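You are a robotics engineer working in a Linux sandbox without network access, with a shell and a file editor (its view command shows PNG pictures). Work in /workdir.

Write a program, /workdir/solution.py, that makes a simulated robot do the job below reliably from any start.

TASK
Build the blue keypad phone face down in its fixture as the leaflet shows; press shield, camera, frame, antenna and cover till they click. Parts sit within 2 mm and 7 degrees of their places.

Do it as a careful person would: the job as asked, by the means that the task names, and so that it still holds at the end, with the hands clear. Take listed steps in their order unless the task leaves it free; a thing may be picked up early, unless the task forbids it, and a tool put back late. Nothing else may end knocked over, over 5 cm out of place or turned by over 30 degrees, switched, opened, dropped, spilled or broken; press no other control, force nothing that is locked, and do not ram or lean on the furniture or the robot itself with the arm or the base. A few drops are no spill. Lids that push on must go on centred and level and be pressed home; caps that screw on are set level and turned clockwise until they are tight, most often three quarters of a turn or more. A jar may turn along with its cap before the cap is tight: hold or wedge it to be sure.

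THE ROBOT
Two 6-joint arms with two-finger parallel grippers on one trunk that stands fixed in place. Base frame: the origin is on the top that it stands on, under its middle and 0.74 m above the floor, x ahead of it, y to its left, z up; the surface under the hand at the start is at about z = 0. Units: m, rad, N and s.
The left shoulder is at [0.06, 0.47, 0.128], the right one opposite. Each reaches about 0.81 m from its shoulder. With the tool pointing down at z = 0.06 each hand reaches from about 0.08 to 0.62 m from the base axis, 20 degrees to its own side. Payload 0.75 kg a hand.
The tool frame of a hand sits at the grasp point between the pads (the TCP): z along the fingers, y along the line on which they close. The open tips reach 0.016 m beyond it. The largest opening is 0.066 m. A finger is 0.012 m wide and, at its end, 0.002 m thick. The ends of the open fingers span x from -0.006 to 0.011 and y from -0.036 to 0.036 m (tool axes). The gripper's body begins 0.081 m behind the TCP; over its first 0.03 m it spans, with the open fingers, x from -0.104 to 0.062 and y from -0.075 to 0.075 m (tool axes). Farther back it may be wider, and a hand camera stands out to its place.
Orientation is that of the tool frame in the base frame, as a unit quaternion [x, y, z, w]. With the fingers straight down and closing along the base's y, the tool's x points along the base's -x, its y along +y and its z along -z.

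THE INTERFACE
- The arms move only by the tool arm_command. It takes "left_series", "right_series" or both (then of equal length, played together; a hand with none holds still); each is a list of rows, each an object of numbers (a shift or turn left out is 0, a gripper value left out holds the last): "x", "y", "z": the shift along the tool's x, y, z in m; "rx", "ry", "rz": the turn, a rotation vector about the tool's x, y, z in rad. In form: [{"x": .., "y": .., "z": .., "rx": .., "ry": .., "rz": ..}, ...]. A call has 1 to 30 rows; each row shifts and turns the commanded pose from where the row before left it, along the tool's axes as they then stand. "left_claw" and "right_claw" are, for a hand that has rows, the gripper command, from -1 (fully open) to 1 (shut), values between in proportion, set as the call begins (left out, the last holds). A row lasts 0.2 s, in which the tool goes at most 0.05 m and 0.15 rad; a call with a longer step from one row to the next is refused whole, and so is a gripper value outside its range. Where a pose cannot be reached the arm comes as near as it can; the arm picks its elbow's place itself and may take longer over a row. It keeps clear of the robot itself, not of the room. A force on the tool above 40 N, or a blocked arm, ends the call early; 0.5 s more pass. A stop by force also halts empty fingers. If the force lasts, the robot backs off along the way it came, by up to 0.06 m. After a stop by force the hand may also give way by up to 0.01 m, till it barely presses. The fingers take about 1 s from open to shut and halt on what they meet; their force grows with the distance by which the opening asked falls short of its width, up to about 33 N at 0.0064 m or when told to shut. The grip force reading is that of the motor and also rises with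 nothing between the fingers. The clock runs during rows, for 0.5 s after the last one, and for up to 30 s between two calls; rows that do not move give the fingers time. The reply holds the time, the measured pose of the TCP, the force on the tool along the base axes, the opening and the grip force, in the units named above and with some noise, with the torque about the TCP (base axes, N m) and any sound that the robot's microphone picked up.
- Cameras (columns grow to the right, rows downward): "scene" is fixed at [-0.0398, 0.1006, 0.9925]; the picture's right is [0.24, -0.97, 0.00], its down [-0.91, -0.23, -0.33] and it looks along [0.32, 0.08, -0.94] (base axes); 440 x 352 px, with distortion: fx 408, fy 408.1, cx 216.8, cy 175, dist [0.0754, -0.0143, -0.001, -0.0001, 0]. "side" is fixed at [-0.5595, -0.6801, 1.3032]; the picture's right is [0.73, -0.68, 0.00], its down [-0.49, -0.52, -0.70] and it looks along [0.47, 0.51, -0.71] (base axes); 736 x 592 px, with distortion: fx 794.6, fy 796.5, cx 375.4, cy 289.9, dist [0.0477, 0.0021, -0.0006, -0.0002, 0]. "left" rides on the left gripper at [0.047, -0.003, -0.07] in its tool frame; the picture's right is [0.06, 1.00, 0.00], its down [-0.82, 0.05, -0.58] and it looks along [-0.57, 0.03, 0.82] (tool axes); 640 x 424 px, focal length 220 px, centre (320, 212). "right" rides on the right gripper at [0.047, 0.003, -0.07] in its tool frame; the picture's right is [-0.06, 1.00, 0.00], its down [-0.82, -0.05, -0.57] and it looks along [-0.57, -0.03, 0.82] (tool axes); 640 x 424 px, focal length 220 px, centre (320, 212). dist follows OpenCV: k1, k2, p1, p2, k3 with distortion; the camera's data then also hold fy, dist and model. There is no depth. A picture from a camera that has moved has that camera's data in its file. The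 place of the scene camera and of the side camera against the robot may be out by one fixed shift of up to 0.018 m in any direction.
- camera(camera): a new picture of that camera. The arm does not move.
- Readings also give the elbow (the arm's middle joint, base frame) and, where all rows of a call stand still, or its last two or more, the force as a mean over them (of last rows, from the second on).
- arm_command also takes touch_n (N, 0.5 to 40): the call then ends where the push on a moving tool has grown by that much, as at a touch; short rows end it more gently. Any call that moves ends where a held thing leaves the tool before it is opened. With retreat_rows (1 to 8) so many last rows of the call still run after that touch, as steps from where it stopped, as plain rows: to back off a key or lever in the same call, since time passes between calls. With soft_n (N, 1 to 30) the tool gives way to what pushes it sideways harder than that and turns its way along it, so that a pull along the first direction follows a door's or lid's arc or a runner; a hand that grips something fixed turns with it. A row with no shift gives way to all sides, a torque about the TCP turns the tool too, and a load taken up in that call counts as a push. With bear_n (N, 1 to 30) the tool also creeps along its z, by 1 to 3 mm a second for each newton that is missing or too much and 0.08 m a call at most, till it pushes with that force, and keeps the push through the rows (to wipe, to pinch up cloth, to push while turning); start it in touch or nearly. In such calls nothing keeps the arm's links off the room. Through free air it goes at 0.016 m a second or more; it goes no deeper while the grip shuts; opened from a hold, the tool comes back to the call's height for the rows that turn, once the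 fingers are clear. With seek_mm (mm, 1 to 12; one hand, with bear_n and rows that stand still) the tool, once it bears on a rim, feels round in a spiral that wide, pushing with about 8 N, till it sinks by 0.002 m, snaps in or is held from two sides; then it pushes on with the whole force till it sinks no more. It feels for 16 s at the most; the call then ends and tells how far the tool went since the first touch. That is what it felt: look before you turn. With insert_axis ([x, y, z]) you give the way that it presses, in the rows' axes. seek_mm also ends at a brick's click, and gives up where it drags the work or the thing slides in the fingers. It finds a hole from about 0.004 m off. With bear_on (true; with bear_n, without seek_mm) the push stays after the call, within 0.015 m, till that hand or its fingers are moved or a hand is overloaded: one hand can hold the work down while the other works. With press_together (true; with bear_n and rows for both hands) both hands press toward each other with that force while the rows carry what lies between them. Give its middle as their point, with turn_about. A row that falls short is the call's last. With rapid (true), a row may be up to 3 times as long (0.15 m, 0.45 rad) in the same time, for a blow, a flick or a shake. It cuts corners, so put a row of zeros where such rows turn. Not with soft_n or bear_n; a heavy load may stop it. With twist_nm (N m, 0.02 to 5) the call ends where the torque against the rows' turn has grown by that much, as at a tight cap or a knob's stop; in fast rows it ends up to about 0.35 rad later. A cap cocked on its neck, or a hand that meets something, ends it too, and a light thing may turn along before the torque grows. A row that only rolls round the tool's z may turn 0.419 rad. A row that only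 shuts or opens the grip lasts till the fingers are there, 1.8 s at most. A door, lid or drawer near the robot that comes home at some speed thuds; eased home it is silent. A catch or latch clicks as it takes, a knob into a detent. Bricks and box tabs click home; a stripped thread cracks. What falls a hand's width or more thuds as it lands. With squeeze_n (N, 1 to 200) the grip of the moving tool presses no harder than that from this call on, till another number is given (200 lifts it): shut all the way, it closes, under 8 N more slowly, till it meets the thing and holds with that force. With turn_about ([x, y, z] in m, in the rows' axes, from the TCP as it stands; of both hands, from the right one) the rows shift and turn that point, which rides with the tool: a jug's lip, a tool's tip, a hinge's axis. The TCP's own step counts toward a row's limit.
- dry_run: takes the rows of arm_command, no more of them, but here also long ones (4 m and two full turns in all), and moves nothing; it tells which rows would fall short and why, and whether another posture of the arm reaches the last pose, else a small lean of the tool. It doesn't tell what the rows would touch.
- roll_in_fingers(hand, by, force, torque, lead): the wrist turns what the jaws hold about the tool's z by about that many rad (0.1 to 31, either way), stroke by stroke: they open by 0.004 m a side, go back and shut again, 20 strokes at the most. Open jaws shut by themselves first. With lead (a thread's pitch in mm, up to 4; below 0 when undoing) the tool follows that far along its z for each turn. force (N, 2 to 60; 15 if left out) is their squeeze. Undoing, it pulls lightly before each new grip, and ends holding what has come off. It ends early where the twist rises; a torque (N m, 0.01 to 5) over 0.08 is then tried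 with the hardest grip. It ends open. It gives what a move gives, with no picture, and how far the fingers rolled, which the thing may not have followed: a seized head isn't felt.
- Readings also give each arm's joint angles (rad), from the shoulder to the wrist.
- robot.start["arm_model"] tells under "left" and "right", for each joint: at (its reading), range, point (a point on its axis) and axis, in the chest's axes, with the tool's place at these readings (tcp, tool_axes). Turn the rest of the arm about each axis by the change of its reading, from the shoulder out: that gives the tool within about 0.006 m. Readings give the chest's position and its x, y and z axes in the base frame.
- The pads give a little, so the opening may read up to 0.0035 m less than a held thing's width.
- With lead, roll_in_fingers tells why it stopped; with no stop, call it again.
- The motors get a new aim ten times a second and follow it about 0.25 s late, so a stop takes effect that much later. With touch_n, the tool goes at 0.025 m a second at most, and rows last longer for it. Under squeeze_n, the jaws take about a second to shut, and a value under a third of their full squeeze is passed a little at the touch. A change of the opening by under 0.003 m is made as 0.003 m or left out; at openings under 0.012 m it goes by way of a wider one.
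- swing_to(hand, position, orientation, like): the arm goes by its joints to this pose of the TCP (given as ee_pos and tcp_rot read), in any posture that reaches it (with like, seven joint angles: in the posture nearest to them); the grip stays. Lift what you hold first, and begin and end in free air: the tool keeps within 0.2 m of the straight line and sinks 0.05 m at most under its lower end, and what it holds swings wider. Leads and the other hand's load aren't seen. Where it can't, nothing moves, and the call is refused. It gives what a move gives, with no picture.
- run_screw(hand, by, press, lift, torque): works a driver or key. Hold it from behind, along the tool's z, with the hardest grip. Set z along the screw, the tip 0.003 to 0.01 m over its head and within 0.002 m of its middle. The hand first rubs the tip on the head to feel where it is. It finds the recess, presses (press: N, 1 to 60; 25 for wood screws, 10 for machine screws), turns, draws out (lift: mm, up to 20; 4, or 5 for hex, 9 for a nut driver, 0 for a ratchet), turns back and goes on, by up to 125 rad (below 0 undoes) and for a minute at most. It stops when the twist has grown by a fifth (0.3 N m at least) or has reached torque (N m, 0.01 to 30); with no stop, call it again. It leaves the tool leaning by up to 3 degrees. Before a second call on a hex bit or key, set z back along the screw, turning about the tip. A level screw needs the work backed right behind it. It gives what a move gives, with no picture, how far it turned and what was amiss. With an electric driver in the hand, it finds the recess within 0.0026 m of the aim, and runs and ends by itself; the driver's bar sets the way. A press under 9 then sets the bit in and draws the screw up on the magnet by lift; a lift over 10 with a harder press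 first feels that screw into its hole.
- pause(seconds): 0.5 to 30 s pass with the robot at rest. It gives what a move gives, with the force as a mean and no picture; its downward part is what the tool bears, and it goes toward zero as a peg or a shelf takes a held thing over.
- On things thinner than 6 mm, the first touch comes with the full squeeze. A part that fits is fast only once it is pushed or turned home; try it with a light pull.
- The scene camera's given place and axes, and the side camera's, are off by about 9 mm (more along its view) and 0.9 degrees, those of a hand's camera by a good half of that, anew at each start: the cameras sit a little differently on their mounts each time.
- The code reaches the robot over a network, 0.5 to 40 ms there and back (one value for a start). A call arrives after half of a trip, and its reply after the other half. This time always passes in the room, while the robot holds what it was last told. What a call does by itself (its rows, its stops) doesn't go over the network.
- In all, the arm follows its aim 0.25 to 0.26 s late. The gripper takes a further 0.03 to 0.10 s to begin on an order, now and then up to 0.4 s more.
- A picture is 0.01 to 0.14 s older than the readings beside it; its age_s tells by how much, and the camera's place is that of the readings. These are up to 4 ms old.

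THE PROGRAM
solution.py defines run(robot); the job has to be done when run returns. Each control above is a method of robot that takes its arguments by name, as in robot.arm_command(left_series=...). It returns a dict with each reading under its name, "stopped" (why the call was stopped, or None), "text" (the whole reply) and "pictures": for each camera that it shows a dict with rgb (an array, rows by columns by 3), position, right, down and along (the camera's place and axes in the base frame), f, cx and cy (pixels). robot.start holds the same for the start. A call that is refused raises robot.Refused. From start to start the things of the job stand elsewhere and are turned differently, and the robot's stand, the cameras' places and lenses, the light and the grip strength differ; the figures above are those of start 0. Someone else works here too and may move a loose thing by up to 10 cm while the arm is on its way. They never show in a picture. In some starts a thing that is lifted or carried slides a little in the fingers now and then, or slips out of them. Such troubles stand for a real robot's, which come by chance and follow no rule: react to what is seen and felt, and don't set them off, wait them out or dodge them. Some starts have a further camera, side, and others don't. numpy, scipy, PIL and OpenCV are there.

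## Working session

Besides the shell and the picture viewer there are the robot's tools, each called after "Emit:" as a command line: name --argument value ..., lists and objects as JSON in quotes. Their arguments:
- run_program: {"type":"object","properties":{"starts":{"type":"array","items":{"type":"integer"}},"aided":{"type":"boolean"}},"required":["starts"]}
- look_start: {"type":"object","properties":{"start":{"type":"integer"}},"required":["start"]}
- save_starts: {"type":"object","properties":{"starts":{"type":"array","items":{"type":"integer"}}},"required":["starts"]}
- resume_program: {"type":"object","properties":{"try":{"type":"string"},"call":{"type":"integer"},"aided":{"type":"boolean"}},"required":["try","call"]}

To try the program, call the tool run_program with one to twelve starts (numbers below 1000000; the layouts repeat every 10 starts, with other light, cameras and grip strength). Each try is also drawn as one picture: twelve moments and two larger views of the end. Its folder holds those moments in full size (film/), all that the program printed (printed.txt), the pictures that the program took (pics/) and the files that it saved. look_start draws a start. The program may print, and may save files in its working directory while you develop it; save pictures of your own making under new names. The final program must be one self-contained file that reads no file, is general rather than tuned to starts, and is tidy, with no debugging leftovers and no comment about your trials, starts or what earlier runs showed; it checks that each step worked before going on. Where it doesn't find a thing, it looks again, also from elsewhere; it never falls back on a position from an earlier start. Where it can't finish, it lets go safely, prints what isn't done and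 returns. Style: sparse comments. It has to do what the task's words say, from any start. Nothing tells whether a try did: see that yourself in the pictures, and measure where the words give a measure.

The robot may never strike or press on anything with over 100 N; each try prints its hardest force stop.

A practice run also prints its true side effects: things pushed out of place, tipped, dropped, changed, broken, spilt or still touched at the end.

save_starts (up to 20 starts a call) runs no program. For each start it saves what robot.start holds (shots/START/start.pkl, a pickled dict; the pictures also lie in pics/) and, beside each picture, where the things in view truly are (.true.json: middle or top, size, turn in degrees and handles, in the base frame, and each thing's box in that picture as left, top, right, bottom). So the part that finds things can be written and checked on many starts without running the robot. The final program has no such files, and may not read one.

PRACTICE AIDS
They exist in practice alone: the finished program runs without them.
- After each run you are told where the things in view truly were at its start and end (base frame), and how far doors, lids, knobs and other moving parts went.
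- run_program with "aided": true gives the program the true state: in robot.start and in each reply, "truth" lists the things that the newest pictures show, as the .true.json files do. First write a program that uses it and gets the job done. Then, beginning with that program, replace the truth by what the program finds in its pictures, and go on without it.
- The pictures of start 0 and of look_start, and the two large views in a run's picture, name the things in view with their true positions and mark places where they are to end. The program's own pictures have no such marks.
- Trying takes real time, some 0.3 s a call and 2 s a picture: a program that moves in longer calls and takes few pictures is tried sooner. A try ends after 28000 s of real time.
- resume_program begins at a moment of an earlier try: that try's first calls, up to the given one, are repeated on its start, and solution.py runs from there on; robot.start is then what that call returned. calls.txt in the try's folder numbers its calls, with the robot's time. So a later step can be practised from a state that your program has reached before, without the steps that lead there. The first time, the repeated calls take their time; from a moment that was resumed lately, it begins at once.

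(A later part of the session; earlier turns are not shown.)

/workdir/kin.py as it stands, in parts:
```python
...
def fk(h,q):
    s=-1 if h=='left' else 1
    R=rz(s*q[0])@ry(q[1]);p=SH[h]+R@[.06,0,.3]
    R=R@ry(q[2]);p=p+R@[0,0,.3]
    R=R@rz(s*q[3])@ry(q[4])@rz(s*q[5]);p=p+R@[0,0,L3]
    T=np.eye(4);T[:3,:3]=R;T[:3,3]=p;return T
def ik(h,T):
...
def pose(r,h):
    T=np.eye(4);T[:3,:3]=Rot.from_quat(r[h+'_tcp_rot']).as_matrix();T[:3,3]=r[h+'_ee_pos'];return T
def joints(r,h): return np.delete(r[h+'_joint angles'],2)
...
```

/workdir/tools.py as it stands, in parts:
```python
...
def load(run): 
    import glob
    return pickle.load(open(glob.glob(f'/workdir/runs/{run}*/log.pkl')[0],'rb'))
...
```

Emit:
run_program --starts '[0,2,16]' --aided true

```text
start 0: the program ran to its end; ended at 191 s after 172 calls; force stops 0; side effects: none; picture: runs/008_start0/film.png
truly, at the start (base frame, m): front shell middle [0.216, 0.339, 0.018], turned -75.0 degrees; green main board middle [0.298, 0.358, 0.015], turned -79.0 degrees; display module middle [0.109, 0.008, 0.015], turned -88.0 degrees; key sheet middle [0.108, -0.084, 0.016], turned -94.0 degrees; earpiece middle [0.178, 0.021, 0.015], turned -91.0 degrees; microphone middle [0.177, -0.023, 0.015], turned -91.0 degrees; ringer speaker middle [0.238, 0.016, 0.016], turned -91.0 degrees; vibration motor middle [0.237, -0.04, 0.016], turned -91.0 degrees; torch lamp middle [0.236, -0.09, 0.016], turned -91.0 degrees; white battery middle [0.306, -0.073, 0.016], turned -88.0 degrees; shield can middle [0.176, -0.073, 0.015], turned -87.0 degrees; camera module middle [0.175, -0.121, 0.018], turned -91.0 degrees; inner frame middle [0.38, 0.377, 0.011], turned -76.0 degrees; antenna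 block middle [0.308, 0.015, 0.016], turned -94.0 degrees; back cover middle [0.462, 0.396, 0.011], turned -78.0 degrees; parts board middle [0.211, -0.045, 0.007], turned -91.0 degrees
truly, at the end (base frame, m): front shell middle [0.216, 0.339, 0.018], turned -75.0 degrees; green main board middle [0.298, 0.358, 0.015], turned -79.0 degrees; display module middle [0.109, 0.008, 0.015], turned -88.0 degrees; key sheet middle [0.108, -0.084, 0.016], turned -94.0 degrees; earpiece middle [0.178, 0.021, 0.015], turned -91.0 degrees; microphone middle [0.177, -0.023, 0.015], turned -91.0 degrees; ringer speaker middle [0.238, 0.016, 0.016], turned -91.0 degrees; vibration motor middle [0.237, -0.04, 0.016], turned -91.0 degrees; torch lamp middle [0.236, -0.09, 0.016], turned -91.0 degrees; white battery middle [0.306, -0.073, 0.016], turned -88.0 degrees; shield can middle [0.176, -0.073, 0.015], turned -87.0 degrees; camera module middle [0.175, -0.121, 0.018], turned -91.0 degrees; inner frame middle [0.38, 0.377, 0.011], turned -76.0 degrees; antenna block middle [0.308, 0.015, 0.016], turned -94.0 degrees; back cover middle [0.462, 0.396, 0.011], turned -78.0 degrees; parts board middle [0.211, -0.045, 0.007], turned -91.0 degrees
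truly, parts that move: brown mailer left inner wall turns from 90 (shut) to 0 (open) degrees: 0 at the start, 0 to 0 on the way, 0 at the end
 [  4.46 -19.49   7.9   14.41  -5.54  -7.01]
fine0.003_3 165.2 [-0.64 -0.14 -0.4   0.08  0.24  0.08] [ -1.27 -20.92   8.86  11.95  -7.85  -6.81]
fine0.003_4 166.2 [-0.24 -0.34  0.1  -0.    0.16  0.08] [  1.37 -21.47  10.52  10.28  -9.74  -6.44]
hold 167.7 [-0.24 -0.24  0.2  -0.    0.16  0.08] [  1.56 -21.09  10.36  10.28  -9.97  -6.25]
hold 169.2 [-0.14 -0.24  0.3  -0.    0.16  0.16] [  1.76 -21.1   10.78  10.28 -10.37  -7.47]
lo [ -1.16 -21.13  -1.92  11.    -8.88 -12.1 ] hi [ 7.39 -1.54  9.91 13.78 -6.23  4.92]
away 170.1 [ 3.   -1.11 -2.1   0.73 -0.24  0.32] [ -4.45 -15.03  11.37  14.08  -1.01 -16.44]
coarse 171.9 [ 4.42  1.1   2.5   0.41 -0.73 -0.16] [ 3.4   0.09  9.41 16.57 -7.22 -2.01]
fine0_0 172.8 [ 1.22  0.8  -0.6   0.08 -0.41 -0.  ] [ 7.82 -6.04  6.86 21.27 -3.09 -3.37]
fine0_1 173.7 [-0.28 -0.4  -0.6  -0.32 -0.   -0.4 ] [ 5.68 -5.81 -6.72 14.95  2.66 -2.35]
fine0_2 174.6 [ 0.52  0.7  -0.3   0.08 -0.24  0.08] [ 7.68 -0.53 -8.17 16.84  3.59  3.75]
fine0_3 175.6 [-0.28  0.2   0.3   0.08  0.08  0.32] [  5.38  -0.53  -6.67  17.25  -0.35 -12.02]
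fine0_4 176.5 [-0.18  0.3  -1.   -0.08 -0.08  0.32] [  5.49  -5.52   1.62  17.4    3.29 -16.16]
fine0.006_0 178.0 [ 0.52 -0.3   0.8   0.   -0.16 -0.16] [  4.92   0.16   4.94  19.14   0.47 -13.53]
fine0.006_1 178.9 [ 0.02 -0.5   0.4  -0.16 -0.   -0.08] [-0.9   0.72  4.74 15.29  1.81 -8.13]
fine0.006_2 179.8 [ 0.12 -0.5   0.2   0.    0.   -0.16] [ 0.51 -0.49  3.41 14.73  1.02 -8.49]
fine0.006_3 180.8 [ 0.62  0.4   0.2   0.08 -0.08 -0.32] [ -0.05 -20.57   5.37  17.35   0.14  -5.4 ]
fine0.006_4 181.7 [ 0.62 -0.4   0.2  -0.08 -0.24  0.16] [  7.29 -15.03   5.23  18.81   3.62  -3.08]
fine0.003_0 183.0 [-0.48  0.3   0.5  -0.16 -0.   -0.32] [-0.11  3.42  1.84 15.88  4.64 -8.05]
fine0.003_1 183.9 [ 0.22 -0.   -0.4   0.41  0.24 -0.16] [ 1.23 -3.34 -1.4  16.16 -6.75  2.53]
fine0.003_2 184.8 [ 0.52  0.3   1.6   0.   -0.16 -0.08] [  2.21 -17.63   5.83  17.58  -1.42  -2.65]
fine0.003_3 185.8 [ 0.02 -0.1   1.   -0.08 -0.08  0.16] [ 1.56  1.95  5.59 17.12 -1.27 -6.32]
fine0.003_4 186.7 [-0.58  0.1  -0.5  -0.    0.16  0.16] [  2.12   0.55   2.26  13.83  -3.35 -10.92]
hold 188.2 [-0.58  0.2  -0.6  -0.    0.16  0.16] [  2.28   0.59   1.8   13.83  -2.94 -10.76]
hold 189.7 [-0.48  0.2  -0.7  -0.    0.16  0.16] [  2.49   0.24   1.92  13.83  -2.71 -10.55]
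lo [ -0.23 -18.13  -3.11  15.88  -1.05 -10.53] hi [ 7.61  0.73  5.57 17.04 -4.96  1.53]
away 190.7 [ 3.8   6.12 -2.9   0.89 -0.41 -0.16] [  8.77   0.08 -10.65  15.62   1.49   5.73]

start 2: the program ran to its end; ended at 195 s after 179 calls; force stops 0; side effects: none; picture: runs/008_start2/film.png
truly, at the start (base frame, m): front shell middle [0.231, 0.444, 0.018], turned -89.0 degrees; green main board middle [0.315, 0.442, 0.015], turned -93.0 degrees; display module middle [0.159, -0.067, 0.015], turned -74.0 degrees; key sheet middle [0.18, -0.156, 0.016], turned -80.0 degrees; earpiece middle [0.222, -0.038, 0.015], turned -77.0 degrees; microphone middle [0.232, -0.081, 0.015], turned -77.0 degrees; ringer speaker middle [0.281, -0.028, 0.016], turned -77.0 degrees; vibration motor middle [0.294, -0.083, 0.016], turned -77.0 degrees; torch lamp middle [0.305, -0.131, 0.016], turned -77.0 degrees; white battery middle [0.369, -0.098, 0.016], turned -74.0 degrees; shield can middle [0.243, -0.129, 0.015], turned -73.0 degrees; camera module middle [0.254, -0.176, 0.018], turned -77.0 degrees; inner frame middle [0.399, 0.441, 0.011], turned -90.0 degrees; antenna block middle [0.349, -0.012, 0.016], turned -80.0 degrees; back cover middle [0.483, 0.439, 0.011], turned -92.0 degrees; parts board middle [0.27, -0.094, 0.007], turned -77.0 degrees
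truly, at the end (base frame, m): front shell middle [0.231, 0.444, 0.018], turned -89.0 degrees; green main board middle [0.315, 0.442, 0.015], turned -93.0 degrees; display module middle [0.159, -0.067, 0.015], turned -74.0 degrees; key sheet middle [0.18, -0.156, 0.016], turned -80.0 degrees; earpiece middle [0.222, -0.038, 0.015], turned -77.0 degrees; microphone middle [0.232, -0.081, 0.015], turned -77.0 degrees; ringer speaker middle [0.281, -0.028, 0.016], turned -77.0 degrees; vibration motor middle [0.294, -0.083, 0.016], turned -77.0 degrees; torch lamp middle [0.305, -0.131, 0.016], turned -77.0 degrees; white battery middle [0.369, -0.098, 0.016], turned -74.0 degrees; shield can middle [0.243, -0.129, 0.015], turned -73.0 degrees; camera module middle [0.254, -0.176, 0.018], turned -77.0 degrees; inner frame middle [0.399, 0.441, 0.011], turned -90.0 degrees; antenna block middle [0.349, -0.012, 0.016], turned -80.0 degrees; back cover middle [0.483, 0.439, 0.011], turned -92.0 degrees; brown mailer left inner wall middle [0.308, -0.354, 0.002], turned to 0.0 degrees (shut 90.0, open 0.0)
truly, parts that move: brown mailer left inner wall turns from 90 (shut) to 0 (open) degrees: 0 at the start, 0 to 0 on the way, 0 at the end
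-0.  ] [  4.49 -12.6    0.72   8.02  -3.67  -1.97]
fine0.003_2 170.1 [-0.94 -0.24 -0.7   0.08  0.08  0.16] [  3.05 -12.73  -4.5    7.94  -2.33  -3.72]
fine0.003_3 171.0 [ 1.76 -0.34  0.9  -0.24 -0.08  0.16] [ -1.77 -12.69  -9.51   5.32  -0.99   0.67]
fine0.003_4 171.9 [ 0.46  0.56  0.2  -0.    0.16  0.16] [ 7.91 -7.99  3.27  4.21 -4.34  0.83]
hold 173.4 [ 0.26  0.56  0.2  -0.    0.16  0.08] [ 7.51 -7.6   2.71  4.21 -4.17  1.85]
hold 174.9 [ 0.16  0.66  0.1  -0.    0.16  0.08] [ 7.51 -7.38  2.    4.21 -3.67  1.85]
lo [ -2.07 -12.61 -10.26   4.93  -2.43  -0.02] hi [6.98 6.9  2.81 7.28 3.21 6.34]
away 175.8 [ 0.3  -0.11 -2.2   0.41  0.08  0.16] [-2.44 -7.53  1.39  5.22  0.63 -7.62]
coarse 177.5 [ 0.82  2.1   5.    0.   -0.49 -0.16] [ 1.61 14.49 -1.69  7.69 -7.57  0.63]
fine0_0 178.4 [ 0.52  0.1   2.3  -0.24 -0.41  0.16] [  6.64  14.4  -12.26  10.72  -0.23  -3.96]
fine0_1 179.3 [-0.68 -0.    0.7   0.08 -0.24  0.16] [  1.17  15.35 -13.6   14.58   4.04  -9.  ]
fine0_2 180.2 [-1.58 -0.2  -2.1   0.41  0.41  0.16] [ -5.15   7.54 -11.21  11.66  -2.33 -11.39]
fine0_3 181.2 [-1.38  0.2   0.2   0.08  0.08 -0.  ] [ -6.71  -9.46  -0.02  11.95  -2.66 -12.17]
fine0_4 182.1 [ 0.02 -1.    0.2  -0.24 -0.24  0.16] [ -7.97  11.61 -13.7   11.94   3.73 -11.14]
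fine0.006_0 183.6 [-0.08  1.   -0.7   0.08  0.08  0.08] [ -5.78  11.22  -2.51   9.64   2.75 -11.15]
fine0.006_1 184.5 [-0.78 -0.4  -0.1   0.24  0.08 -0.16] [  2.01   3.87 -11.43  11.66  -2.35  -9.47]
fine0.006_2 185.4 [-0.18 -0.   -0.3   0.08  0.24  0.16] [ -6.2  -11.98   1.28   9.21  -1.11  -7.21]
fine0.006_3 186.3 [-0.08  0.3  -0.2   0.24  0.24  0.16] [  3.9  -14.18   4.08   5.2   -6.54  -8.49]
fine0.003_0 187.6 [ 0.22  0.1  -0.8   0.24  0.24  0.16] [ 4.69  4.85  7.13  6.54 -9.73 -7.67]
fine0.003_1 188.5 [ 0.82 -0.2   0.    0.   -0.16 -0.  ] [  4.58 -15.57   7.2   10.03  -6.86  -7.49]
fine0.003_2 189.4 [-0.88  2.   -0.1   0.41  0.08 -0.  ] [  1.41 -13.16   3.23  13.64  -3.61  -8.6 ]
fine0.003_3 190.4 [ 0.72 -0.7  -0.2  -0.32 -0.16  0.16] [  2.73   7.   -11.42  11.01  -1.51  -6.7 ]
fine0.003_4 191.3 [ 0.22 -0.7   0.3  -0.08 -0.08 -0.  ] [ 3.7   1.13 -9.42 11.89  0.57 -6.65]
hold 192.8 [ 0.42 -0.9   0.3  -0.08 -0.08 -0.  ] [ 3.79  0.34 -8.26 11.89  0.19 -6.56]
hold 194.3 [ 0.42 -1.1   0.5  -0.08 -0.08 -0.16] [ 3.46  0.25 -7.34 11.89 -0.64 -4.05]
lo [ -6.18 -13.71  -9.91   6.1   -3.47 -11.25] hi [ 3.95  6.9   4.39 11.46  0.37  1.84]
away 195.2 [ 0.8   6.52 -3.5   0.16 -0.16 -0.08] [  8.37  10.37 -28.04   4.25  16.88   8.14]

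start 16: the program ran to its end; ended at 191 s after 172 calls; force stops 0; side effects: none; picture: runs/008_start16/film.png
truly, at the start (base frame, m): front shell middle [0.219, 0.4, 0.018], turned -98.0 degrees; green main board middle [0.302, 0.385, 0.015], turned -102.0 degrees; display module middle [0.169, 0.027, 0.015], turned -108.0 degrees; key sheet middle [0.136, -0.058, 0.016], turned -114.0 degrees; earpiece middle [0.238, 0.016, 0.015], turned -111.0 degrees; microphone middle [0.221, -0.025, 0.015], turned -111.0 degrees; ringer speaker middle [0.292, -0.01, 0.016], turned -111.0 degrees; vibration motor middle [0.271, -0.062, 0.016], turned -111.0 degrees; torch lamp middle [0.253, -0.109, 0.016], turned -111.0 degrees; white battery middle [0.325, -0.117, 0.016], turned -108.0 degrees; shield can middle [0.203, -0.072, 0.015], turned -107.0 degrees; camera module middle [0.186, -0.117, 0.018], turned -111.0 degrees; inner frame middle [0.384, 0.37, 0.011], turned -99.0 degrees; antenna block middle [0.357, -0.036, 0.016], turned -114.0 degrees; back cover middle [0.467, 0.355, 0.011], turned -101.0 degrees; brown mailer left back ear middle [0.394, -0.43, 0.002], turned to 0.0 degrees (shut 90.0, open 0.0)
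truly, at the end (base frame, m): front shell middle [0.219, 0.4, 0.018], turned -98.0 degrees; green main board middle [0.302, 0.385, 0.015], turned -102.0 degrees; display module middle [0.169, 0.027, 0.015], turned -108.0 degrees; key sheet middle [0.136, -0.058, 0.016], turned -114.0 degrees; earpiece middle [0.238, 0.016, 0.015], turned -111.0 degrees; microphone middle [0.221, -0.025, 0.015], turned -111.0 degrees; ringer speaker middle [0.292, -0.01, 0.016], turned -111.0 degrees; vibration motor middle [0.271, -0.062, 0.016], turned -111.0 degrees; torch lamp middle [0.253, -0.109, 0.016], turned -111.0 degrees; white battery middle [0.325, -0.117, 0.016], turned -108.0 degrees; shield can middle [0.203, -0.072, 0.015], turned -107.0 degrees; camera module middle [0.186, -0.117, 0.018], turned -111.0 degrees; inner frame middle [0.384, 0.37, 0.011], turned -99.0 degrees; antenna block middle [0.357, -0.036, 0.016], turned -114.0 degrees; back cover middle [0.467, 0.355, 0.011], turned -101.0 degrees; parts board middle [0.245, -0.058, 0.007], turned -111.0 degrees
truly, parts that move: brown mailer left back ear turns from 90 (shut) to 0 (open) degrees: 0 at the start, 0 to 0 on the way, 0 at the end; brown mailer left inner wall turns from 90 (shut) to 0 (open) degrees: 0 at the start, 0 to 0 on the way, 0 at the end
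-0.24  0.32] [ -6.6  -10.52  -5.78   7.68   1.   -13.65]
fine0.003_3 165.7 [-0.04 -0.24 -0.5  -0.16 -0.   -0.32] [-5.76  3.08 -6.63  4.81 -0.64 -4.15]
fine0.003_4 166.6 [ 0.46 -0.04  0.3   0.   -0.16  0.32] [ 2.92 -1.17 -5.89  8.62 -0.74 -1.66]
hold 168.2 [ 0.56 -0.24  0.4   0.   -0.16  0.16] [ 2.73 -1.59 -4.89  8.62 -1.32  0.99]
hold 169.7 [ 0.66 -0.44  0.5  -0.08 -0.24  0.16] [ 2.53 -0.89 -5.51  8.65  0.6   0.77]
lo [ -6.   -17.41  -5.95   7.9    0.07  -8.43] hi [ 3.    3.13  8.58  8.32 -1.06  0.51]
away 170.6 [ 2.3  -3.41 -2.3   0.16  0.    0.16] [ -4.92 -16.23  12.24   2.48   2.23  -8.87]
coarse 172.3 [ 1.82 -1.2   3.4  -0.24 -0.57  0.16] [-0.93  5.06  5.71  6.02 -1.35 -6.76]
fine0_0 173.3 [-0.58 -0.5  -0.4   0.16  0.16  0.08] [ -7.79   0.1   11.43   7.75  -3.71 -11.34]
fine0_1 174.2 [-0.08  1.6   0.1   0.    0.    0.32] [ -4.8  -14.37   5.31   8.35  -1.22  -8.22]
fine0_2 175.1 [ 1.02  0.7   0.8  -0.08 -0.08  0.16] [  6.33   4.33  -6.78   8.15  -1.84 -10.29]
fine0_3 176.0 [ 1.12  0.3   0.4  -0.16 -0.    0.16] [ 9.14  4.3  -2.56  5.57 -0.71 -6.05]
fine0_4 177.0 [-0.38 -0.6  -0.1  -0.08  0.08 -0.32] [ 7.28  3.39  7.49  5.44 -2.43 -1.92]
fine0.006_0 178.5 [-0.18 -0.6   0.6  -0.08  0.08 -0.32] [-4.13  3.75  9.43  3.8  -3.69  6.29]
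fine0.006_1 179.4 [-0.28 -0.3   0.4   0.08  0.08 -0.16] [-1.82 -1.7  11.25  4.22 -6.91  6.34]
fine0.006_2 180.3 [-0.88  0.2  -0.2   0.08  0.08 -0.16] [ -5.43 -14.38   8.98   4.86  -6.72   1.88]
fine0.006_3 181.3 [ 0.22  0.5  -0.3  -0.    0.16 -0.16] [-2.56  3.08 -5.74  2.55 -5.73  6.94]
fine0.006_4 182.2 [-0.68 -0.9   0.2   0.16 -0.16  0.08] [  2.69 -15.52  -0.     8.94  -6.43  -3.1 ]
fine0.003_0 183.5 [-0.58 -1.1  -0.2   0.16 -0.16  0.08] [ -9.83   1.03  11.69  12.51  -7.14 -19.43]
fine0.003_1 184.4 [ 0.22  1.5  -1.1  -0.    0.16 -0.16] [ -4.2  -15.85   6.66   8.5   -2.89  -8.41]
fine0.003_2 185.4 [ 1.22 -0.    0.6  -0.16 -0.   -0.16] [  7.37 -11.32  -4.22   6.06  -3.97   6.75]
fine0.003_3 186.3 [-0.58  0.3  -0.6  -0.    0.16  0.32] [  6.79 -11.85   6.72   4.05  -4.2    0.72]
fine0.003_4 187.2 [ 1.12 -0.1  -0.2   0.   -0.32 -0.16] [  3.26 -11.67  -5.34  10.09  -1.13 -10.05]
hold 188.8 [ 1.32 -0.5   0.2  -0.08 -0.24 -0.16] [  4.08 -12.07  -3.18   7.74  -2.65  -7.99]
hold 190.3 [ 1.32 -0.9   0.7  -0.24 -0.41 -0.16] [ 3.17 -9.86 -4.49  8.32  0.42 -9.2 ]
lo [ -4.33 -15.85  -5.35   8.52  -6.94 -10.01] hi [ 6.65  1.65  7.27  9.44 -3.95  1.82]
away 191.2 [ 1.4   4.72 -1.6   0.08 -0.08 -0.16] [  8.12   7.45 -16.84   2.12   9.    10.15]
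```

```bash
cd /workdir; cat > t6.py <<'E'
import pickle,numpy as np
from kin import *
np.set_printoptions(precision=1,suppress=True,linewidth=220,formatter={'float':lambda x:'%6.1f'%x})
L=pickle.load(open('runs/008_start0/log.pkl','rb'))
def jac(h,q):
    T=fk(h,q);J=np.zeros((6,6))
    for j in range(6):
        d=np.zeros(6);d[j]=1e-5;U=fk(h,q+d);J[:3,j]=(U[:3,3]-T[:3,3])/1e-5;J[3:,j]=Rot.from_matrix(U[:3,:3]@T[:3,:3].T).as_rotvec()/1e-5
    return J
pq=pc=None
for l in L[:60]:
    r=l['r'];q=ik('left',pose(r,'left'));c=l['cmd']
    tau=jac('left',q).T@np.r_[r['left_force'],r['left_ft_torque']]
    if pq is not None: print('%-12s'%l['tag'],'dc',np.clip((c-pc)*1e3,-99,99),'dq',np.clip((q-pq)*1e3,-99,99),'c-q',(c-q)*1e3,'jq',(joints(r,'left')-q)*1e3)
    pq,pc=q,c
print(r)
E
python3 t6.py
```

```text
fine0_0      dc [  -3.0    0.0    8.0    6.0    0.0   -6.0] dq [  -0.2    5.5    1.9    6.8    2.7   -3.8] c-q [  -3.7    0.5   12.5   15.4   -2.8  -17.3] jq [   0.7    0.7   -2.1   -0.6    2.9   -1.2]
fine0_1      dc [  -0.5   -4.2    3.1    6.6   -3.0   -7.9] dq [  -1.5    0.2    4.0    4.6   -0.2  -12.5] c-q [  -2.6   -4.0   11.6   17.4   -5.6  -12.8] jq [   0.3    0.5   -3.1   -2.2    2.1    2.3]
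fine0_2      dc [   6.5    0.0   -4.7    3.4   -1.8    3.7] dq [   1.3    0.0    1.1   -2.2   -5.2    2.6] c-q [   2.6   -4.0    5.8   23.0   -2.2  -11.6] jq [  -1.1    0.5   -2.2    0.0    1.3   -1.2]
fine0_3      dc [  -1.3    0.0  -13.1    4.9    7.8    2.6] dq [   0.1    1.4   -3.8   14.1    6.8   -1.8] c-q [   1.2   -5.4   -3.4   13.8   -1.1   -7.3] jq [  -1.2   -0.9   -1.4   -2.0    0.5    0.5]
fine0_4      dc [  -4.8  -11.7   19.0  -22.9   -7.1    0.0] dq [  -3.5   -1.1    5.9  -18.9   -5.2   -1.9] c-q [   0.0  -15.9    9.6    9.9   -3.0   -5.4] jq [   1.4    0.2   -2.3   -2.1    1.8    2.4]
fine0.006_0  dc [   6.5   27.2    6.8   21.3  -19.0    0.0] dq [   0.7    7.8   12.7   14.4  -24.2    1.5] c-q [   5.8    3.5    3.7   16.8    2.2   -6.9] jq [   0.6    1.4   -3.0   -0.5    2.0    0.9]
fine0.006_1  dc [   1.6    2.2  -17.5  -13.7    5.3    0.0] dq [  -0.2    3.7   -5.5   -9.7    5.5   -0.4] c-q [   7.5    2.0   -8.3   12.9    2.0   -6.4] jq [   0.8   -0.3   -0.6   -1.7    1.4    1.4]
fine0.006_2  dc [   1.7  -17.7   -0.9   14.0   -0.4    0.0] dq [   1.3   -1.2   -0.4    9.6    1.8    1.7] c-q [   7.9  -14.5   -8.8   17.3   -0.2   -8.1] jq [  -0.5    0.9   -2.2   -0.3    2.6   -2.3]
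fine0.006_3  dc [   0.8   17.5   -0.6   -9.5   -1.1   -0.0] dq [  -0.1    0.6   -2.1   -4.8    1.3   -0.3] c-q [   8.8    2.3   -7.4   12.5   -2.6   -7.8] jq [  -0.4    0.2   -2.1    0.5    1.3    0.0]
fine0.006_4  dc [   0.8   -4.3   14.0    8.6   -2.2    0.0] dq [   2.0   -0.3    0.8    5.0   -6.4   -0.8] c-q [   7.7   -1.7    5.9   16.1    1.6   -7.0] jq [   0.6    0.5   -0.8   -0.5    0.7    0.8]
fine0.003_0  dc [  -7.6    9.9    4.5   -7.6   -7.6   -0.0] dq [   0.6    4.8    3.0   -7.3   -5.9    1.8] c-q [  -0.5    3.4    7.4   15.8   -0.1   -8.8] jq [  -0.0    0.7   -1.8   -0.2    1.6   -1.0]
fine0.003_1  dc [  -1.0    0.8    1.2    7.1    0.6    0.0] dq [   0.4    1.7    4.9    2.3   -2.5    0.6] c-q [  -1.9    2.5    3.7   20.7    3.1   -9.4] jq [  -0.4   -1.0   -1.7    0.5    1.2   -1.6]
fine0.003_2  dc [  -1.3  -17.7  -15.0    1.7    0.6    0.4] dq [  -0.7   -3.9    0.5    4.8    3.5   -2.0] c-q [  -2.5  -11.3  -11.8   17.6    0.2   -7.0] jq [  -1.7    0.9   -2.2   -0.3    2.7    0.4]
fine0.003_3  dc [  -0.8   18.2   -2.6   -5.5   -2.1    0.0] dq [  -0.5    0.4   -6.1   -4.6   -0.3    0.7] c-q [  -2.8    6.5   -8.3   16.7   -1.6   -7.7] jq [  -1.3    0.5   -1.1    0.3    1.1   -0.3]
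fine0.003_4  dc [  -0.4    2.0   15.0    4.5   -0.9    0.0] dq [  -1.3    1.6    3.4    4.8   -2.9   -1.1] c-q [  -1.9    7.0    3.3   16.5    0.4   -6.6] jq [   0.1    0.9   -1.5   -0.5    0.9    0.8]
hold         dc [   0.0    0.0    0.0    0.0    0.0    0.0] dq [  -0.2   -0.0    1.2    0.0   -1.2   -0.2] c-q [  -1.7    7.0    2.0   16.5    1.7   -6.4] jq [   0.3    0.9   -2.7   -0.5    2.2    1.1]
hold         dc [   0.0    0.0    0.0    0.0    0.0    0.0] dq [  -0.2    0.9   -0.5   -0.1    1.5   -0.1] c-q [  -1.5    6.1    2.5   16.5    0.1   -6.2] jq [   0.5    2.0   -0.2   -0.4    0.6    1.2]
away         dc [ -32.7  -99.0   99.0  -18.9   97.9  -28.0] dq [ -36.1  -99.0   99.0  -14.1   96.6  -27.7] c-q [   1.9  -22.0   17.2   11.7    1.3   -6.5] jq [   0.6    1.0   -1.9   -0.3    1.0    0.9]
coarse       dc [  99.0   99.0  -99.0    0.0   -6.2   99.0] dq [  99.0   99.0  -99.0   -4.7   -1.4   99.0] c-q [   3.2   -1.0    6.7   16.4   -3.5   -1.8] jq [   1.1    2.5   -2.2   -0.6    2.4    0.9]
fine0_0      dc [   6.7  -11.1    3.6   17.2   -0.1   -0.0] dq [   3.4    0.2    5.8   16.4   -3.7    1.2] c-q [   6.6  -12.2    4.5   17.2    0.1   -3.0] jq [  -0.3    2.3   -3.0    2.0    1.0   -0.4]
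fine0.006_0  dc [  -2.1   27.0    9.1   -0.5  -17.9    0.0] dq [  -0.5   17.8    5.7   -0.9  -13.3   -0.1] c-q [   4.9   -3.0    7.9   17.6   -4.5   -2.9] jq [   1.2    1.6   -3.7   -2.1    2.3    1.7]
fine0.006_1  dc [  -0.5  -20.7    2.6   -0.9   -3.2    0.0] dq [   0.5   -0.6    2.9   -0.3   -4.2    0.7] c-q [   3.9  -23.1    7.6   17.0   -3.4   -3.6] jq [   0.7    2.2   -2.6   -0.9    2.6   -0.9]
fine0.006_2  dc [   0.0   -6.0    0.5   -0.3    0.8  -13.1] dq [   0.9   -6.1    2.3   -0.9   -2.2    1.3] c-q [   3.0  -23.1    5.9   17.6   -0.5  -18.0] jq [  -0.2   -0.7    0.1    0.0   -0.3   -2.3]
fine0.006_3  dc [  -6.2   -1.8  -15.6    1.6    1.8   -3.4] dq [   0.0   -1.1   -4.1    0.3    7.2   -4.4] c-q [  -3.2  -23.8   -5.6   18.9   -5.9  -17.1] jq [  -0.3    0.4   -2.8   -0.3    1.6   -0.9]
fine0.003_0  dc [  -0.8   23.5   19.3    1.2  -13.3    4.8] dq [  -1.4    3.5    6.9    1.2  -18.7   -1.9] c-q [  -2.6   -3.8    6.7   19.0   -0.5  -10.3] jq [   0.1    0.8    0.3   -1.4   -0.8    1.0]
fine0.003_1  dc [   2.2   -4.9   -3.2   -0.9    1.8   -0.0] dq [  -0.8   -1.9    4.5    0.3   -0.6   -2.4] c-q [   0.4   -6.8   -1.0   17.8    1.9   -8.0] jq [   0.9    2.8   -4.2   -1.7    4.8    3.4]
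fine0.003_2  dc [   7.1    4.8  -10.3   -0.0    3.4   13.4] dq [   1.0    1.6   -4.0   -2.0    4.6   10.5] c-q [   6.5   -3.6   -7.3   19.8    0.7   -5.1] jq [  -0.0    1.2   -3.2    0.3    2.2    1.9]
fine0.003_3  dc [  -2.3   -5.0   -0.6    1.3   -0.3  -20.4] dq [   0.4    1.0   -2.6    2.3    1.4   -7.8] c-q [   3.7   -9.5   -5.2   18.8   -1.1  -17.7] jq [   0.5    2.2   -0.6    0.0    0.8   -1.3]
fine0.003_4  dc [   0.0  -14.5   14.1   -0.7   -0.4    3.5] dq [   0.1   -0.8    1.2    0.0   -0.4   -1.3] c-q [   3.6  -23.2    7.7   18.1   -1.1  -12.9] jq [  -0.6    1.0   -1.8    0.0    1.2   -1.9]
hold         dc [   0.0    0.0    0.0    0.0    0.0    0.0] dq [   0.0   -0.6    0.5    0.0    0.1    0.0] c-q [   3.6  -22.6    7.3   18.1   -1.2  -12.9] jq [  -0.6    1.6   -2.2    0.0    1.1   -2.0]
hold         dc [   0.0    0.0    0.0    0.0    0.0    0.0] dq [   0.0   -0.6    0.5    0.0    0.1    0.0] c-q [   3.6  -22.1    6.8   18.1   -1.3  -13.0] jq [   0.3    2.1   -2.7    0.0    3.0   -2.0]
away         dc [ -60.9   65.7  -99.0  -18.1   99.0  -41.6] dq [ -52.9   40.8  -99.0  -12.1   99.0  -45.7] c-q [  -4.5    2.8  -17.6   12.1    3.9   -8.8] jq [   1.2    1.3   -1.5   -1.9   -0.2    0.7]
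coarse       dc [  99.0   90.6  -30.8    0.0  -59.8   99.0] dq [  99.0   98.8  -56.4   -0.9  -51.2   99.0] c-q [   2.9   -5.4    8.0   12.9   -4.7    3.3] jq [  -0.1    0.5   -1.2   -1.1   -0.0    0.1]
fine0_0      dc [   6.5  -23.2    7.5   18.8   -0.9   -2.7] dq [   6.1   -4.4   13.7   11.2   -9.1    7.2] c-q [   3.3  -24.2    1.9   20.5    3.5   -6.6] jq [  -1.2    2.9   -3.8   -0.2    4.0   -0.1]
fine0_1      dc [ -10.0   -0.7  -14.7    1.2    2.5  -16.4] dq [  -4.5    1.8   -7.7    6.8    6.8  -15.8] c-q [  -2.2  -26.7   -5.2   14.9   -0.8   -7.2] jq [   0.3    1.0   -2.1   -2.1    1.2    0.7]
fine0_2      dc [   8.2   -2.0   11.3   -5.0   -0.1   17.0] dq [   0.2   -5.4    5.2   -3.3   -5.3    8.6] c-q [   5.8  -23.2    0.9   13.3    4.4    1.2] jq [   0.2    1.5   -3.3    0.2    2.5    0.1]
fine0_3      dc [   0.8   21.9  -10.8   -1.2   -0.8    2.3] dq [   0.8    1.7   -2.4   -3.5    5.3    3.7] c-q [   5.8   -3.0   -7.4   15.6   -1.8   -0.1] jq [   1.4    0.8   -2.9   -1.2    2.2    0.4]
fine0_4      dc [  -2.1    0.7   -0.5    2.6    2.1   -2.4] dq [  -0.1    0.6   -0.5   -0.0   -0.0   -0.1] c-q [   3.8   -2.9   -7.5   18.2    0.4   -2.5] jq [   1.4    2.2   -2.4   -1.2    2.2    0.5]
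fine0.006_0  dc [  -0.1    8.5   17.3    1.2  -18.5   -0.1] dq [   0.9    7.1   -0.3   -0.4   -8.8    2.5] c-q [   2.9   -1.5   10.2   19.9   -9.3   -5.0] jq [   0.5    2.1   -2.1    0.2    1.0    0.0]
fine0.006_1  dc [  -0.0    1.1    6.0    1.5   -7.3   -0.0] dq [   0.3    2.4    9.0   -0.0  -11.4    0.4] c-q [   2.5   -2.8    7.1   21.4   -5.3   -5.4] jq [   0.2    1.7   -4.1    0.2    1.4   -0.4]
fine0.006_2  dc [  -5.5  -21.5   -3.0    1.5    0.0   -7.7] dq [   0.2    0.1    0.5    2.2   -1.0   -0.7] c-q [  -3.2  -24.5    3.6   20.7   -4.2  -12.4] jq [  -0.1    3.6   -4.6    0.0    2.4   -1.7]
fine0.006_3  dc [  -0.7   -0.7   -9.7   -1.0    1.8    3.5] dq [  -1.3   -1.5   -2.0    1.8    1.1   -0.6] c-q [  -2.7  -23.6   -4.1   18.0   -3.6   -8.3] jq [   1.2    1.1   -2.7    0.2    1.3   -1.1]
fine0.006_4  dc [   2.0   21.5   12.7   -3.0   -0.6   -0.0] dq [   0.4   -0.6    2.4   -4.7   -3.1   -0.4] c-q [  -1.1   -1.6    6.1   19.7   -1.1   -7.9] jq [   0.8    1.7   -3.1   -0.0    3.4   -0.6]
fine0.003_0  dc [   0.4    5.0    3.1    4.8   -8.7    0.0] dq [   0.1    7.3    0.2    1.2   -1.6   -0.4] c-q [  -0.8   -3.9    9.0   23.3   -8.2   -7.5] jq [   0.7    1.4   -1.3   -0.2    1.0   -0.3]
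hold         dc [   0.0    0.0    0.0    0.0    0.0    0.0] dq [  -0.1   -0.2    1.5   -0.0   -1.3   -0.1] c-q [  -0.7   -3.6    7.5   23.3   -6.9   -7.4] jq [   0.8    1.6   -2.8   -0.2    2.2   -0.2]
hold         dc [   0.0    0.0    0.0    0.0    0.0    0.0] dq [  -0.3    1.2   -1.3    0.4    2.0    2.4] c-q [  -0.5   -4.8    8.8   22.9   -8.9   -9.8] jq [   1.1    0.4   -1.5   -0.6    0.2   -2.5]
away         dc [ -59.8   -2.6  -99.0  -21.6   99.0  -53.9] dq [ -61.0    2.9  -99.0   -7.0   99.0  -56.2] c-q [   0.8  -10.3  -13.0    8.3    6.2   -7.5] jq [   1.1    1.5   -2.6   -1.7    0.4    1.6]
coarse       dc [ -89.6  -99.0   99.0    0.0  -99.0  -89.6] dq [ -87.7  -99.0   99.0   -6.0  -99.0  -85.7] c-q [  -1.2   -0.3    9.8   14.3   -3.9  -11.4] jq [  -0.2    2.7   -2.8   -1.7    3.0   -0.7]
fine0_0      dc [  -2.8   -8.1    8.3   22.8   -7.3  -11.7] dq [  -3.2    1.9    7.5   23.6   -8.1  -15.5] c-q [  -0.7  -10.4   10.6   13.5   -3.1   -7.6] jq [   1.0    0.8   -1.2   -2.3    0.1   -0.2]
fine0_1      dc [   8.8  -15.9    1.6   -6.1    3.9   12.1] dq [   0.6   -5.7    4.0   -9.5   -0.1    5.6] c-q [   7.5  -20.6    8.2   17.0    0.8   -1.1] jq [   0.3    0.5   -2.3    2.2    2.2   -2.8]
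fine0_2      dc [   1.0   21.7  -13.8   -0.5    3.0   -1.7] dq [  -0.0    2.3    0.7    0.3    5.0   -0.2] c-q [   8.4   -1.1   -6.4   16.2   -1.2   -2.6] jq [   0.3    2.2   -3.0   -2.1    2.2    1.4]
fine0_3      dc [   1.0    0.8   -1.7    0.3   -0.4   -0.2] dq [   3.0    1.3   -1.4    0.0    0.1    1.5] c-q [   6.5   -1.6   -6.7   16.5   -1.7   -4.4] jq [   0.4    1.0   -3.6   -2.1    2.1    0.8]
fine0_4      dc [  -9.0   -4.9   -0.7    0.0    0.0   -0.0] dq [   0.1    0.6   -1.2   -2.5   -3.3    2.8] c-q [  -2.6   -7.1   -6.3   19.0    1.6   -7.2] jq [   0.3    2.4   -2.4    0.4    2.4   -0.0]
fine0.006_0  dc [  -1.2   15.6   22.8   -0.2  -21.9   -7.8] dq [  -2.7    6.1   11.2   -0.1  -19.3   -5.4] c-q [  -1.1    2.4    5.3   18.9   -1.0   -9.6] jq [  -0.0    1.3   -2.6    0.5    1.6    0.4]
fine0.006_1  dc [   8.9    2.8  -14.7    1.8    3.1    2.3] dq [   1.2    4.8   -0.4    2.5   -0.4   -0.2] c-q [   6.6    0.4   -9.0   18.1    2.5   -7.1] jq [   0.8    1.5   -2.1   -2.0    2.1    0.6]
fine0.006_2  dc [  -2.0  -21.7   -1.4   -0.1    2.0   -0.0] dq [  -0.1   -0.2   -4.5    0.0    4.7    2.8] c-q [   4.7  -21.1   -5.9   18.0   -0.2   -9.9] jq [   0.8    1.7   -2.6   -2.0    1.4   -0.2]
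fine0.006_3  dc [  -0.1   -0.5   14.6    0.0   -3.1    2.6] dq [   0.3   -1.3   -0.5   -2.5   -2.1   -1.1] c-q [   4.3  -20.2    9.2   20.5   -1.2   -6.2] jq [   0.5   -0.0   -2.2   -0.5    1.5    0.9]
fine0.006_4  dc [   0.0   21.5    2.1    0.1    0.4    0.0] dq [   0.1    3.0    6.4    2.7   -1.5    1.5] c-q [   4.2   -1.7    4.9   18.0    0.7   -7.7] jq [   0.4    1.9   -1.6   -2.2    3.0   -0.6]
fine0.003_0  dc [  -6.2    3.8    1.8   -0.1   -9.8   -5.1] dq [  -0.0    3.9    0.9   -0.2   -8.8    0.1] c-q [  -2.0   -1.8    5.8   18.1   -0.4  -12.8] jq [   0.4    1.1   -2.5    0.0    1.8   -0.6]
{'time': 70.3, 'left_ee_pos': [0.3031, 0.2102, 0.0507], 'left_tcp_rot': [0.706, 0.708, 0.0, 0.0], 'left_force': [0.1, -1.7, 2.0], 'left_ft_torque': [0.0, 0.01, 0.07], 'left_gripper_width': 0.0661, 'left_gripper_force': 0.0, 'left_joint angles': [0.819, 0.155, 0.0, 1.997, 0.0, 0.99, -0.75], 'left_elbow': [0.1322, 0.3931, 0.4149], "left joints allow a turn about the tool's z of": [2.269, -3.665]}
```

```bash
cd /workdir; ls; cat kin.py; cat dev.py
```

```text
M.pkl
V.pkl
bundle.py
dev.py
e1.py
e2.py
e3.py
e4.py
e5.py
e6.py
geo.py
kin.py
m0.py
mont.py
pics
runs
shots
small.py
solution.py
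start0
t1.py
t2.py
t3.py
t4.py
t5.py
t6.py
tools.py
v
vis.py
import numpy as np
from scipy.spatial.transform import Rotation as Rot
SH={'left':np.array([.06,.47,.1282]),'right':np.array([.06,-.47,.1282])}
L3=.1997
def rx(a): c,s=np.cos(a),np.sin(a);return np.array([[1,0,0],[0,c,-s],[0,s,c]])
def ry(a): c,s=np.cos(a),np.sin(a);return np.array([[c,0,s],[0,1,0],[-s,0,c]])
def rz(a): c,s=np.cos(a),np.sin(a);return np.array([[c,-s,0],[s,c,0],[0,0,1]])
def fk(h,q):
    s=-1 if h=='left' else 1
    R=rz(s*q[0])@ry(q[1]);p=SH[h]+R@[.06,0,.3]
    R=R@ry(q[2]);p=p+R@[0,0,.3]
    R=R@rz(s*q[3])@ry(q[4])@rz(s*q[5]);p=p+R@[0,0,L3]
    T=np.eye(4);T[:3,:3]=R;T[:3,3]=p;return T
def ik(h,T):
    s=-1 if h=='left' else 1
    w=T[:3,3]-L3*T[:3,2]-SH[h];a=np.arctan2(w[1],w[0]);r=np.hypot(w[0],w[1]);d=np.hypot(r,w[2])
    l1=np.hypot(.3,.06);off=np.arctan2(.06,.3)
    c=(d*d-l1*l1-.09)/(.6*l1)
    if c>1: return None
    b=np.arccos(c);u=np.arctan2(r,w[2])-np.arctan2(.3*np.sin(b),l1+.3*np.cos(b))
    q1,q2=u-off,b+off
    M=(rz(a)@ry(q1+q2)).T@T[:3,:3]
    return np.array([s*a,q1,q2,s*np.arctan2(M[1,2],M[0,2]),np.arccos(M[2,2]),s*np.arctan2(M[2,1],-M[2,0])])
def pose(r,h):
    T=np.eye(4);T[:3,:3]=Rot.from_quat(r[h+'_tcp_rot']).as_matrix();T[:3,3]=r[h+'_ee_pos'];return T
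def joints(r,h): return np.delete(r[h+'_joint angles'],2)
def tool(p,yaw=0,pitch=0,roll=0):
    T=np.eye(4);T[:3,3]=p
    T[:3,:3]=rz(np.radians(yaw))@ry(-np.radians(pitch))@rx(np.radians(roll))@np.diag([-1,1,-1]);return T
def rows(A,B,lin=.04,ang=.12,n=1):
    rv=Rot.from_matrix(A[:3,:3].T@B[:3,:3]).as_rotvec();d=B[:3,3]-A[:3,3]
    n=int(max(n,np.ceil(np.linalg.norm(d)/lin),np.ceil(np.linalg.norm(rv)/ang)))
    out=[];R=A[:3,:3]
    for i in range(n):
        s=R.T@d/n
        out.append(dict(x=s[0],y=s[1],z=s[2],rx=rv[0]/n,ry=rv[1]/n,rz=rv[2]/n))
        R=R@Rot.from_rotvec(rv/n).as_matrix()
    return out
def diff(A,B):
    return np.r_[(A[:3,3]-B[:3,3])*1000,np.degrees(Rot.from_matrix(A[:3,:3]@B[:3,:3].T).as_rotvec())]
import pickle
np.set_printoptions(precision=2,suppress=True,linewidth=200)
class Dev:
    def __init__(s,robot):
        s.robot=robot;s.cmd={h:pose(robot.start,h) for h in('left','right')};s.log=[];s.r=robot.start
        s.truth={t['name']:t for t in robot.start.get('truth',[])}
    def go(s,h,T,lin=.04,n=1,quiet=True,**k):
        q=ik(h,T)
        if q is None or q[2]<.3: print('unreachable',h,T[:3,3]);return None
        R=rows(s.cmd[h],T,lin=lin,n=n)
        s.cmd[h]=T
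        for i in range(0,len(R),30):
            r=s.robot.arm_command(**{h+'_series':R[i:i+30]},**k)
            if r['stopped'] or 'out of reach' in r['text']:
                print('STOP',r['stopped'],[x for x in r['text'].splitlines() if 'reach' in x],q);s.cmd[h]=pose(r,h);break
        s.r=r
        if not quiet: print(h,r['time'],T[:3,3]*1000,diff(pose(r,h),T),(joints(r,h)-q)*1000,r['stopped'],r[h+'_force'])
        return r
    def claw(s,h,w,**k):
        s.r=s.robot.arm_command(**{h+'_series':[{}],h+'_claw':float(np.clip(1-w/33,-1,1))},**k);return s.r
    def shot(s,h,tag):
        r=s.robot.camera(camera=h);s.log.append(dict(tag=tag,hand=h,pic=r['pictures'][h],r={k:v for k,v in s.r.items() if k!='pictures'},truth=r.get('truth'),cmd=dict(s.cmd)))
    def save(s): pickle.dump(s.log,open('log.pkl','wb'))
```

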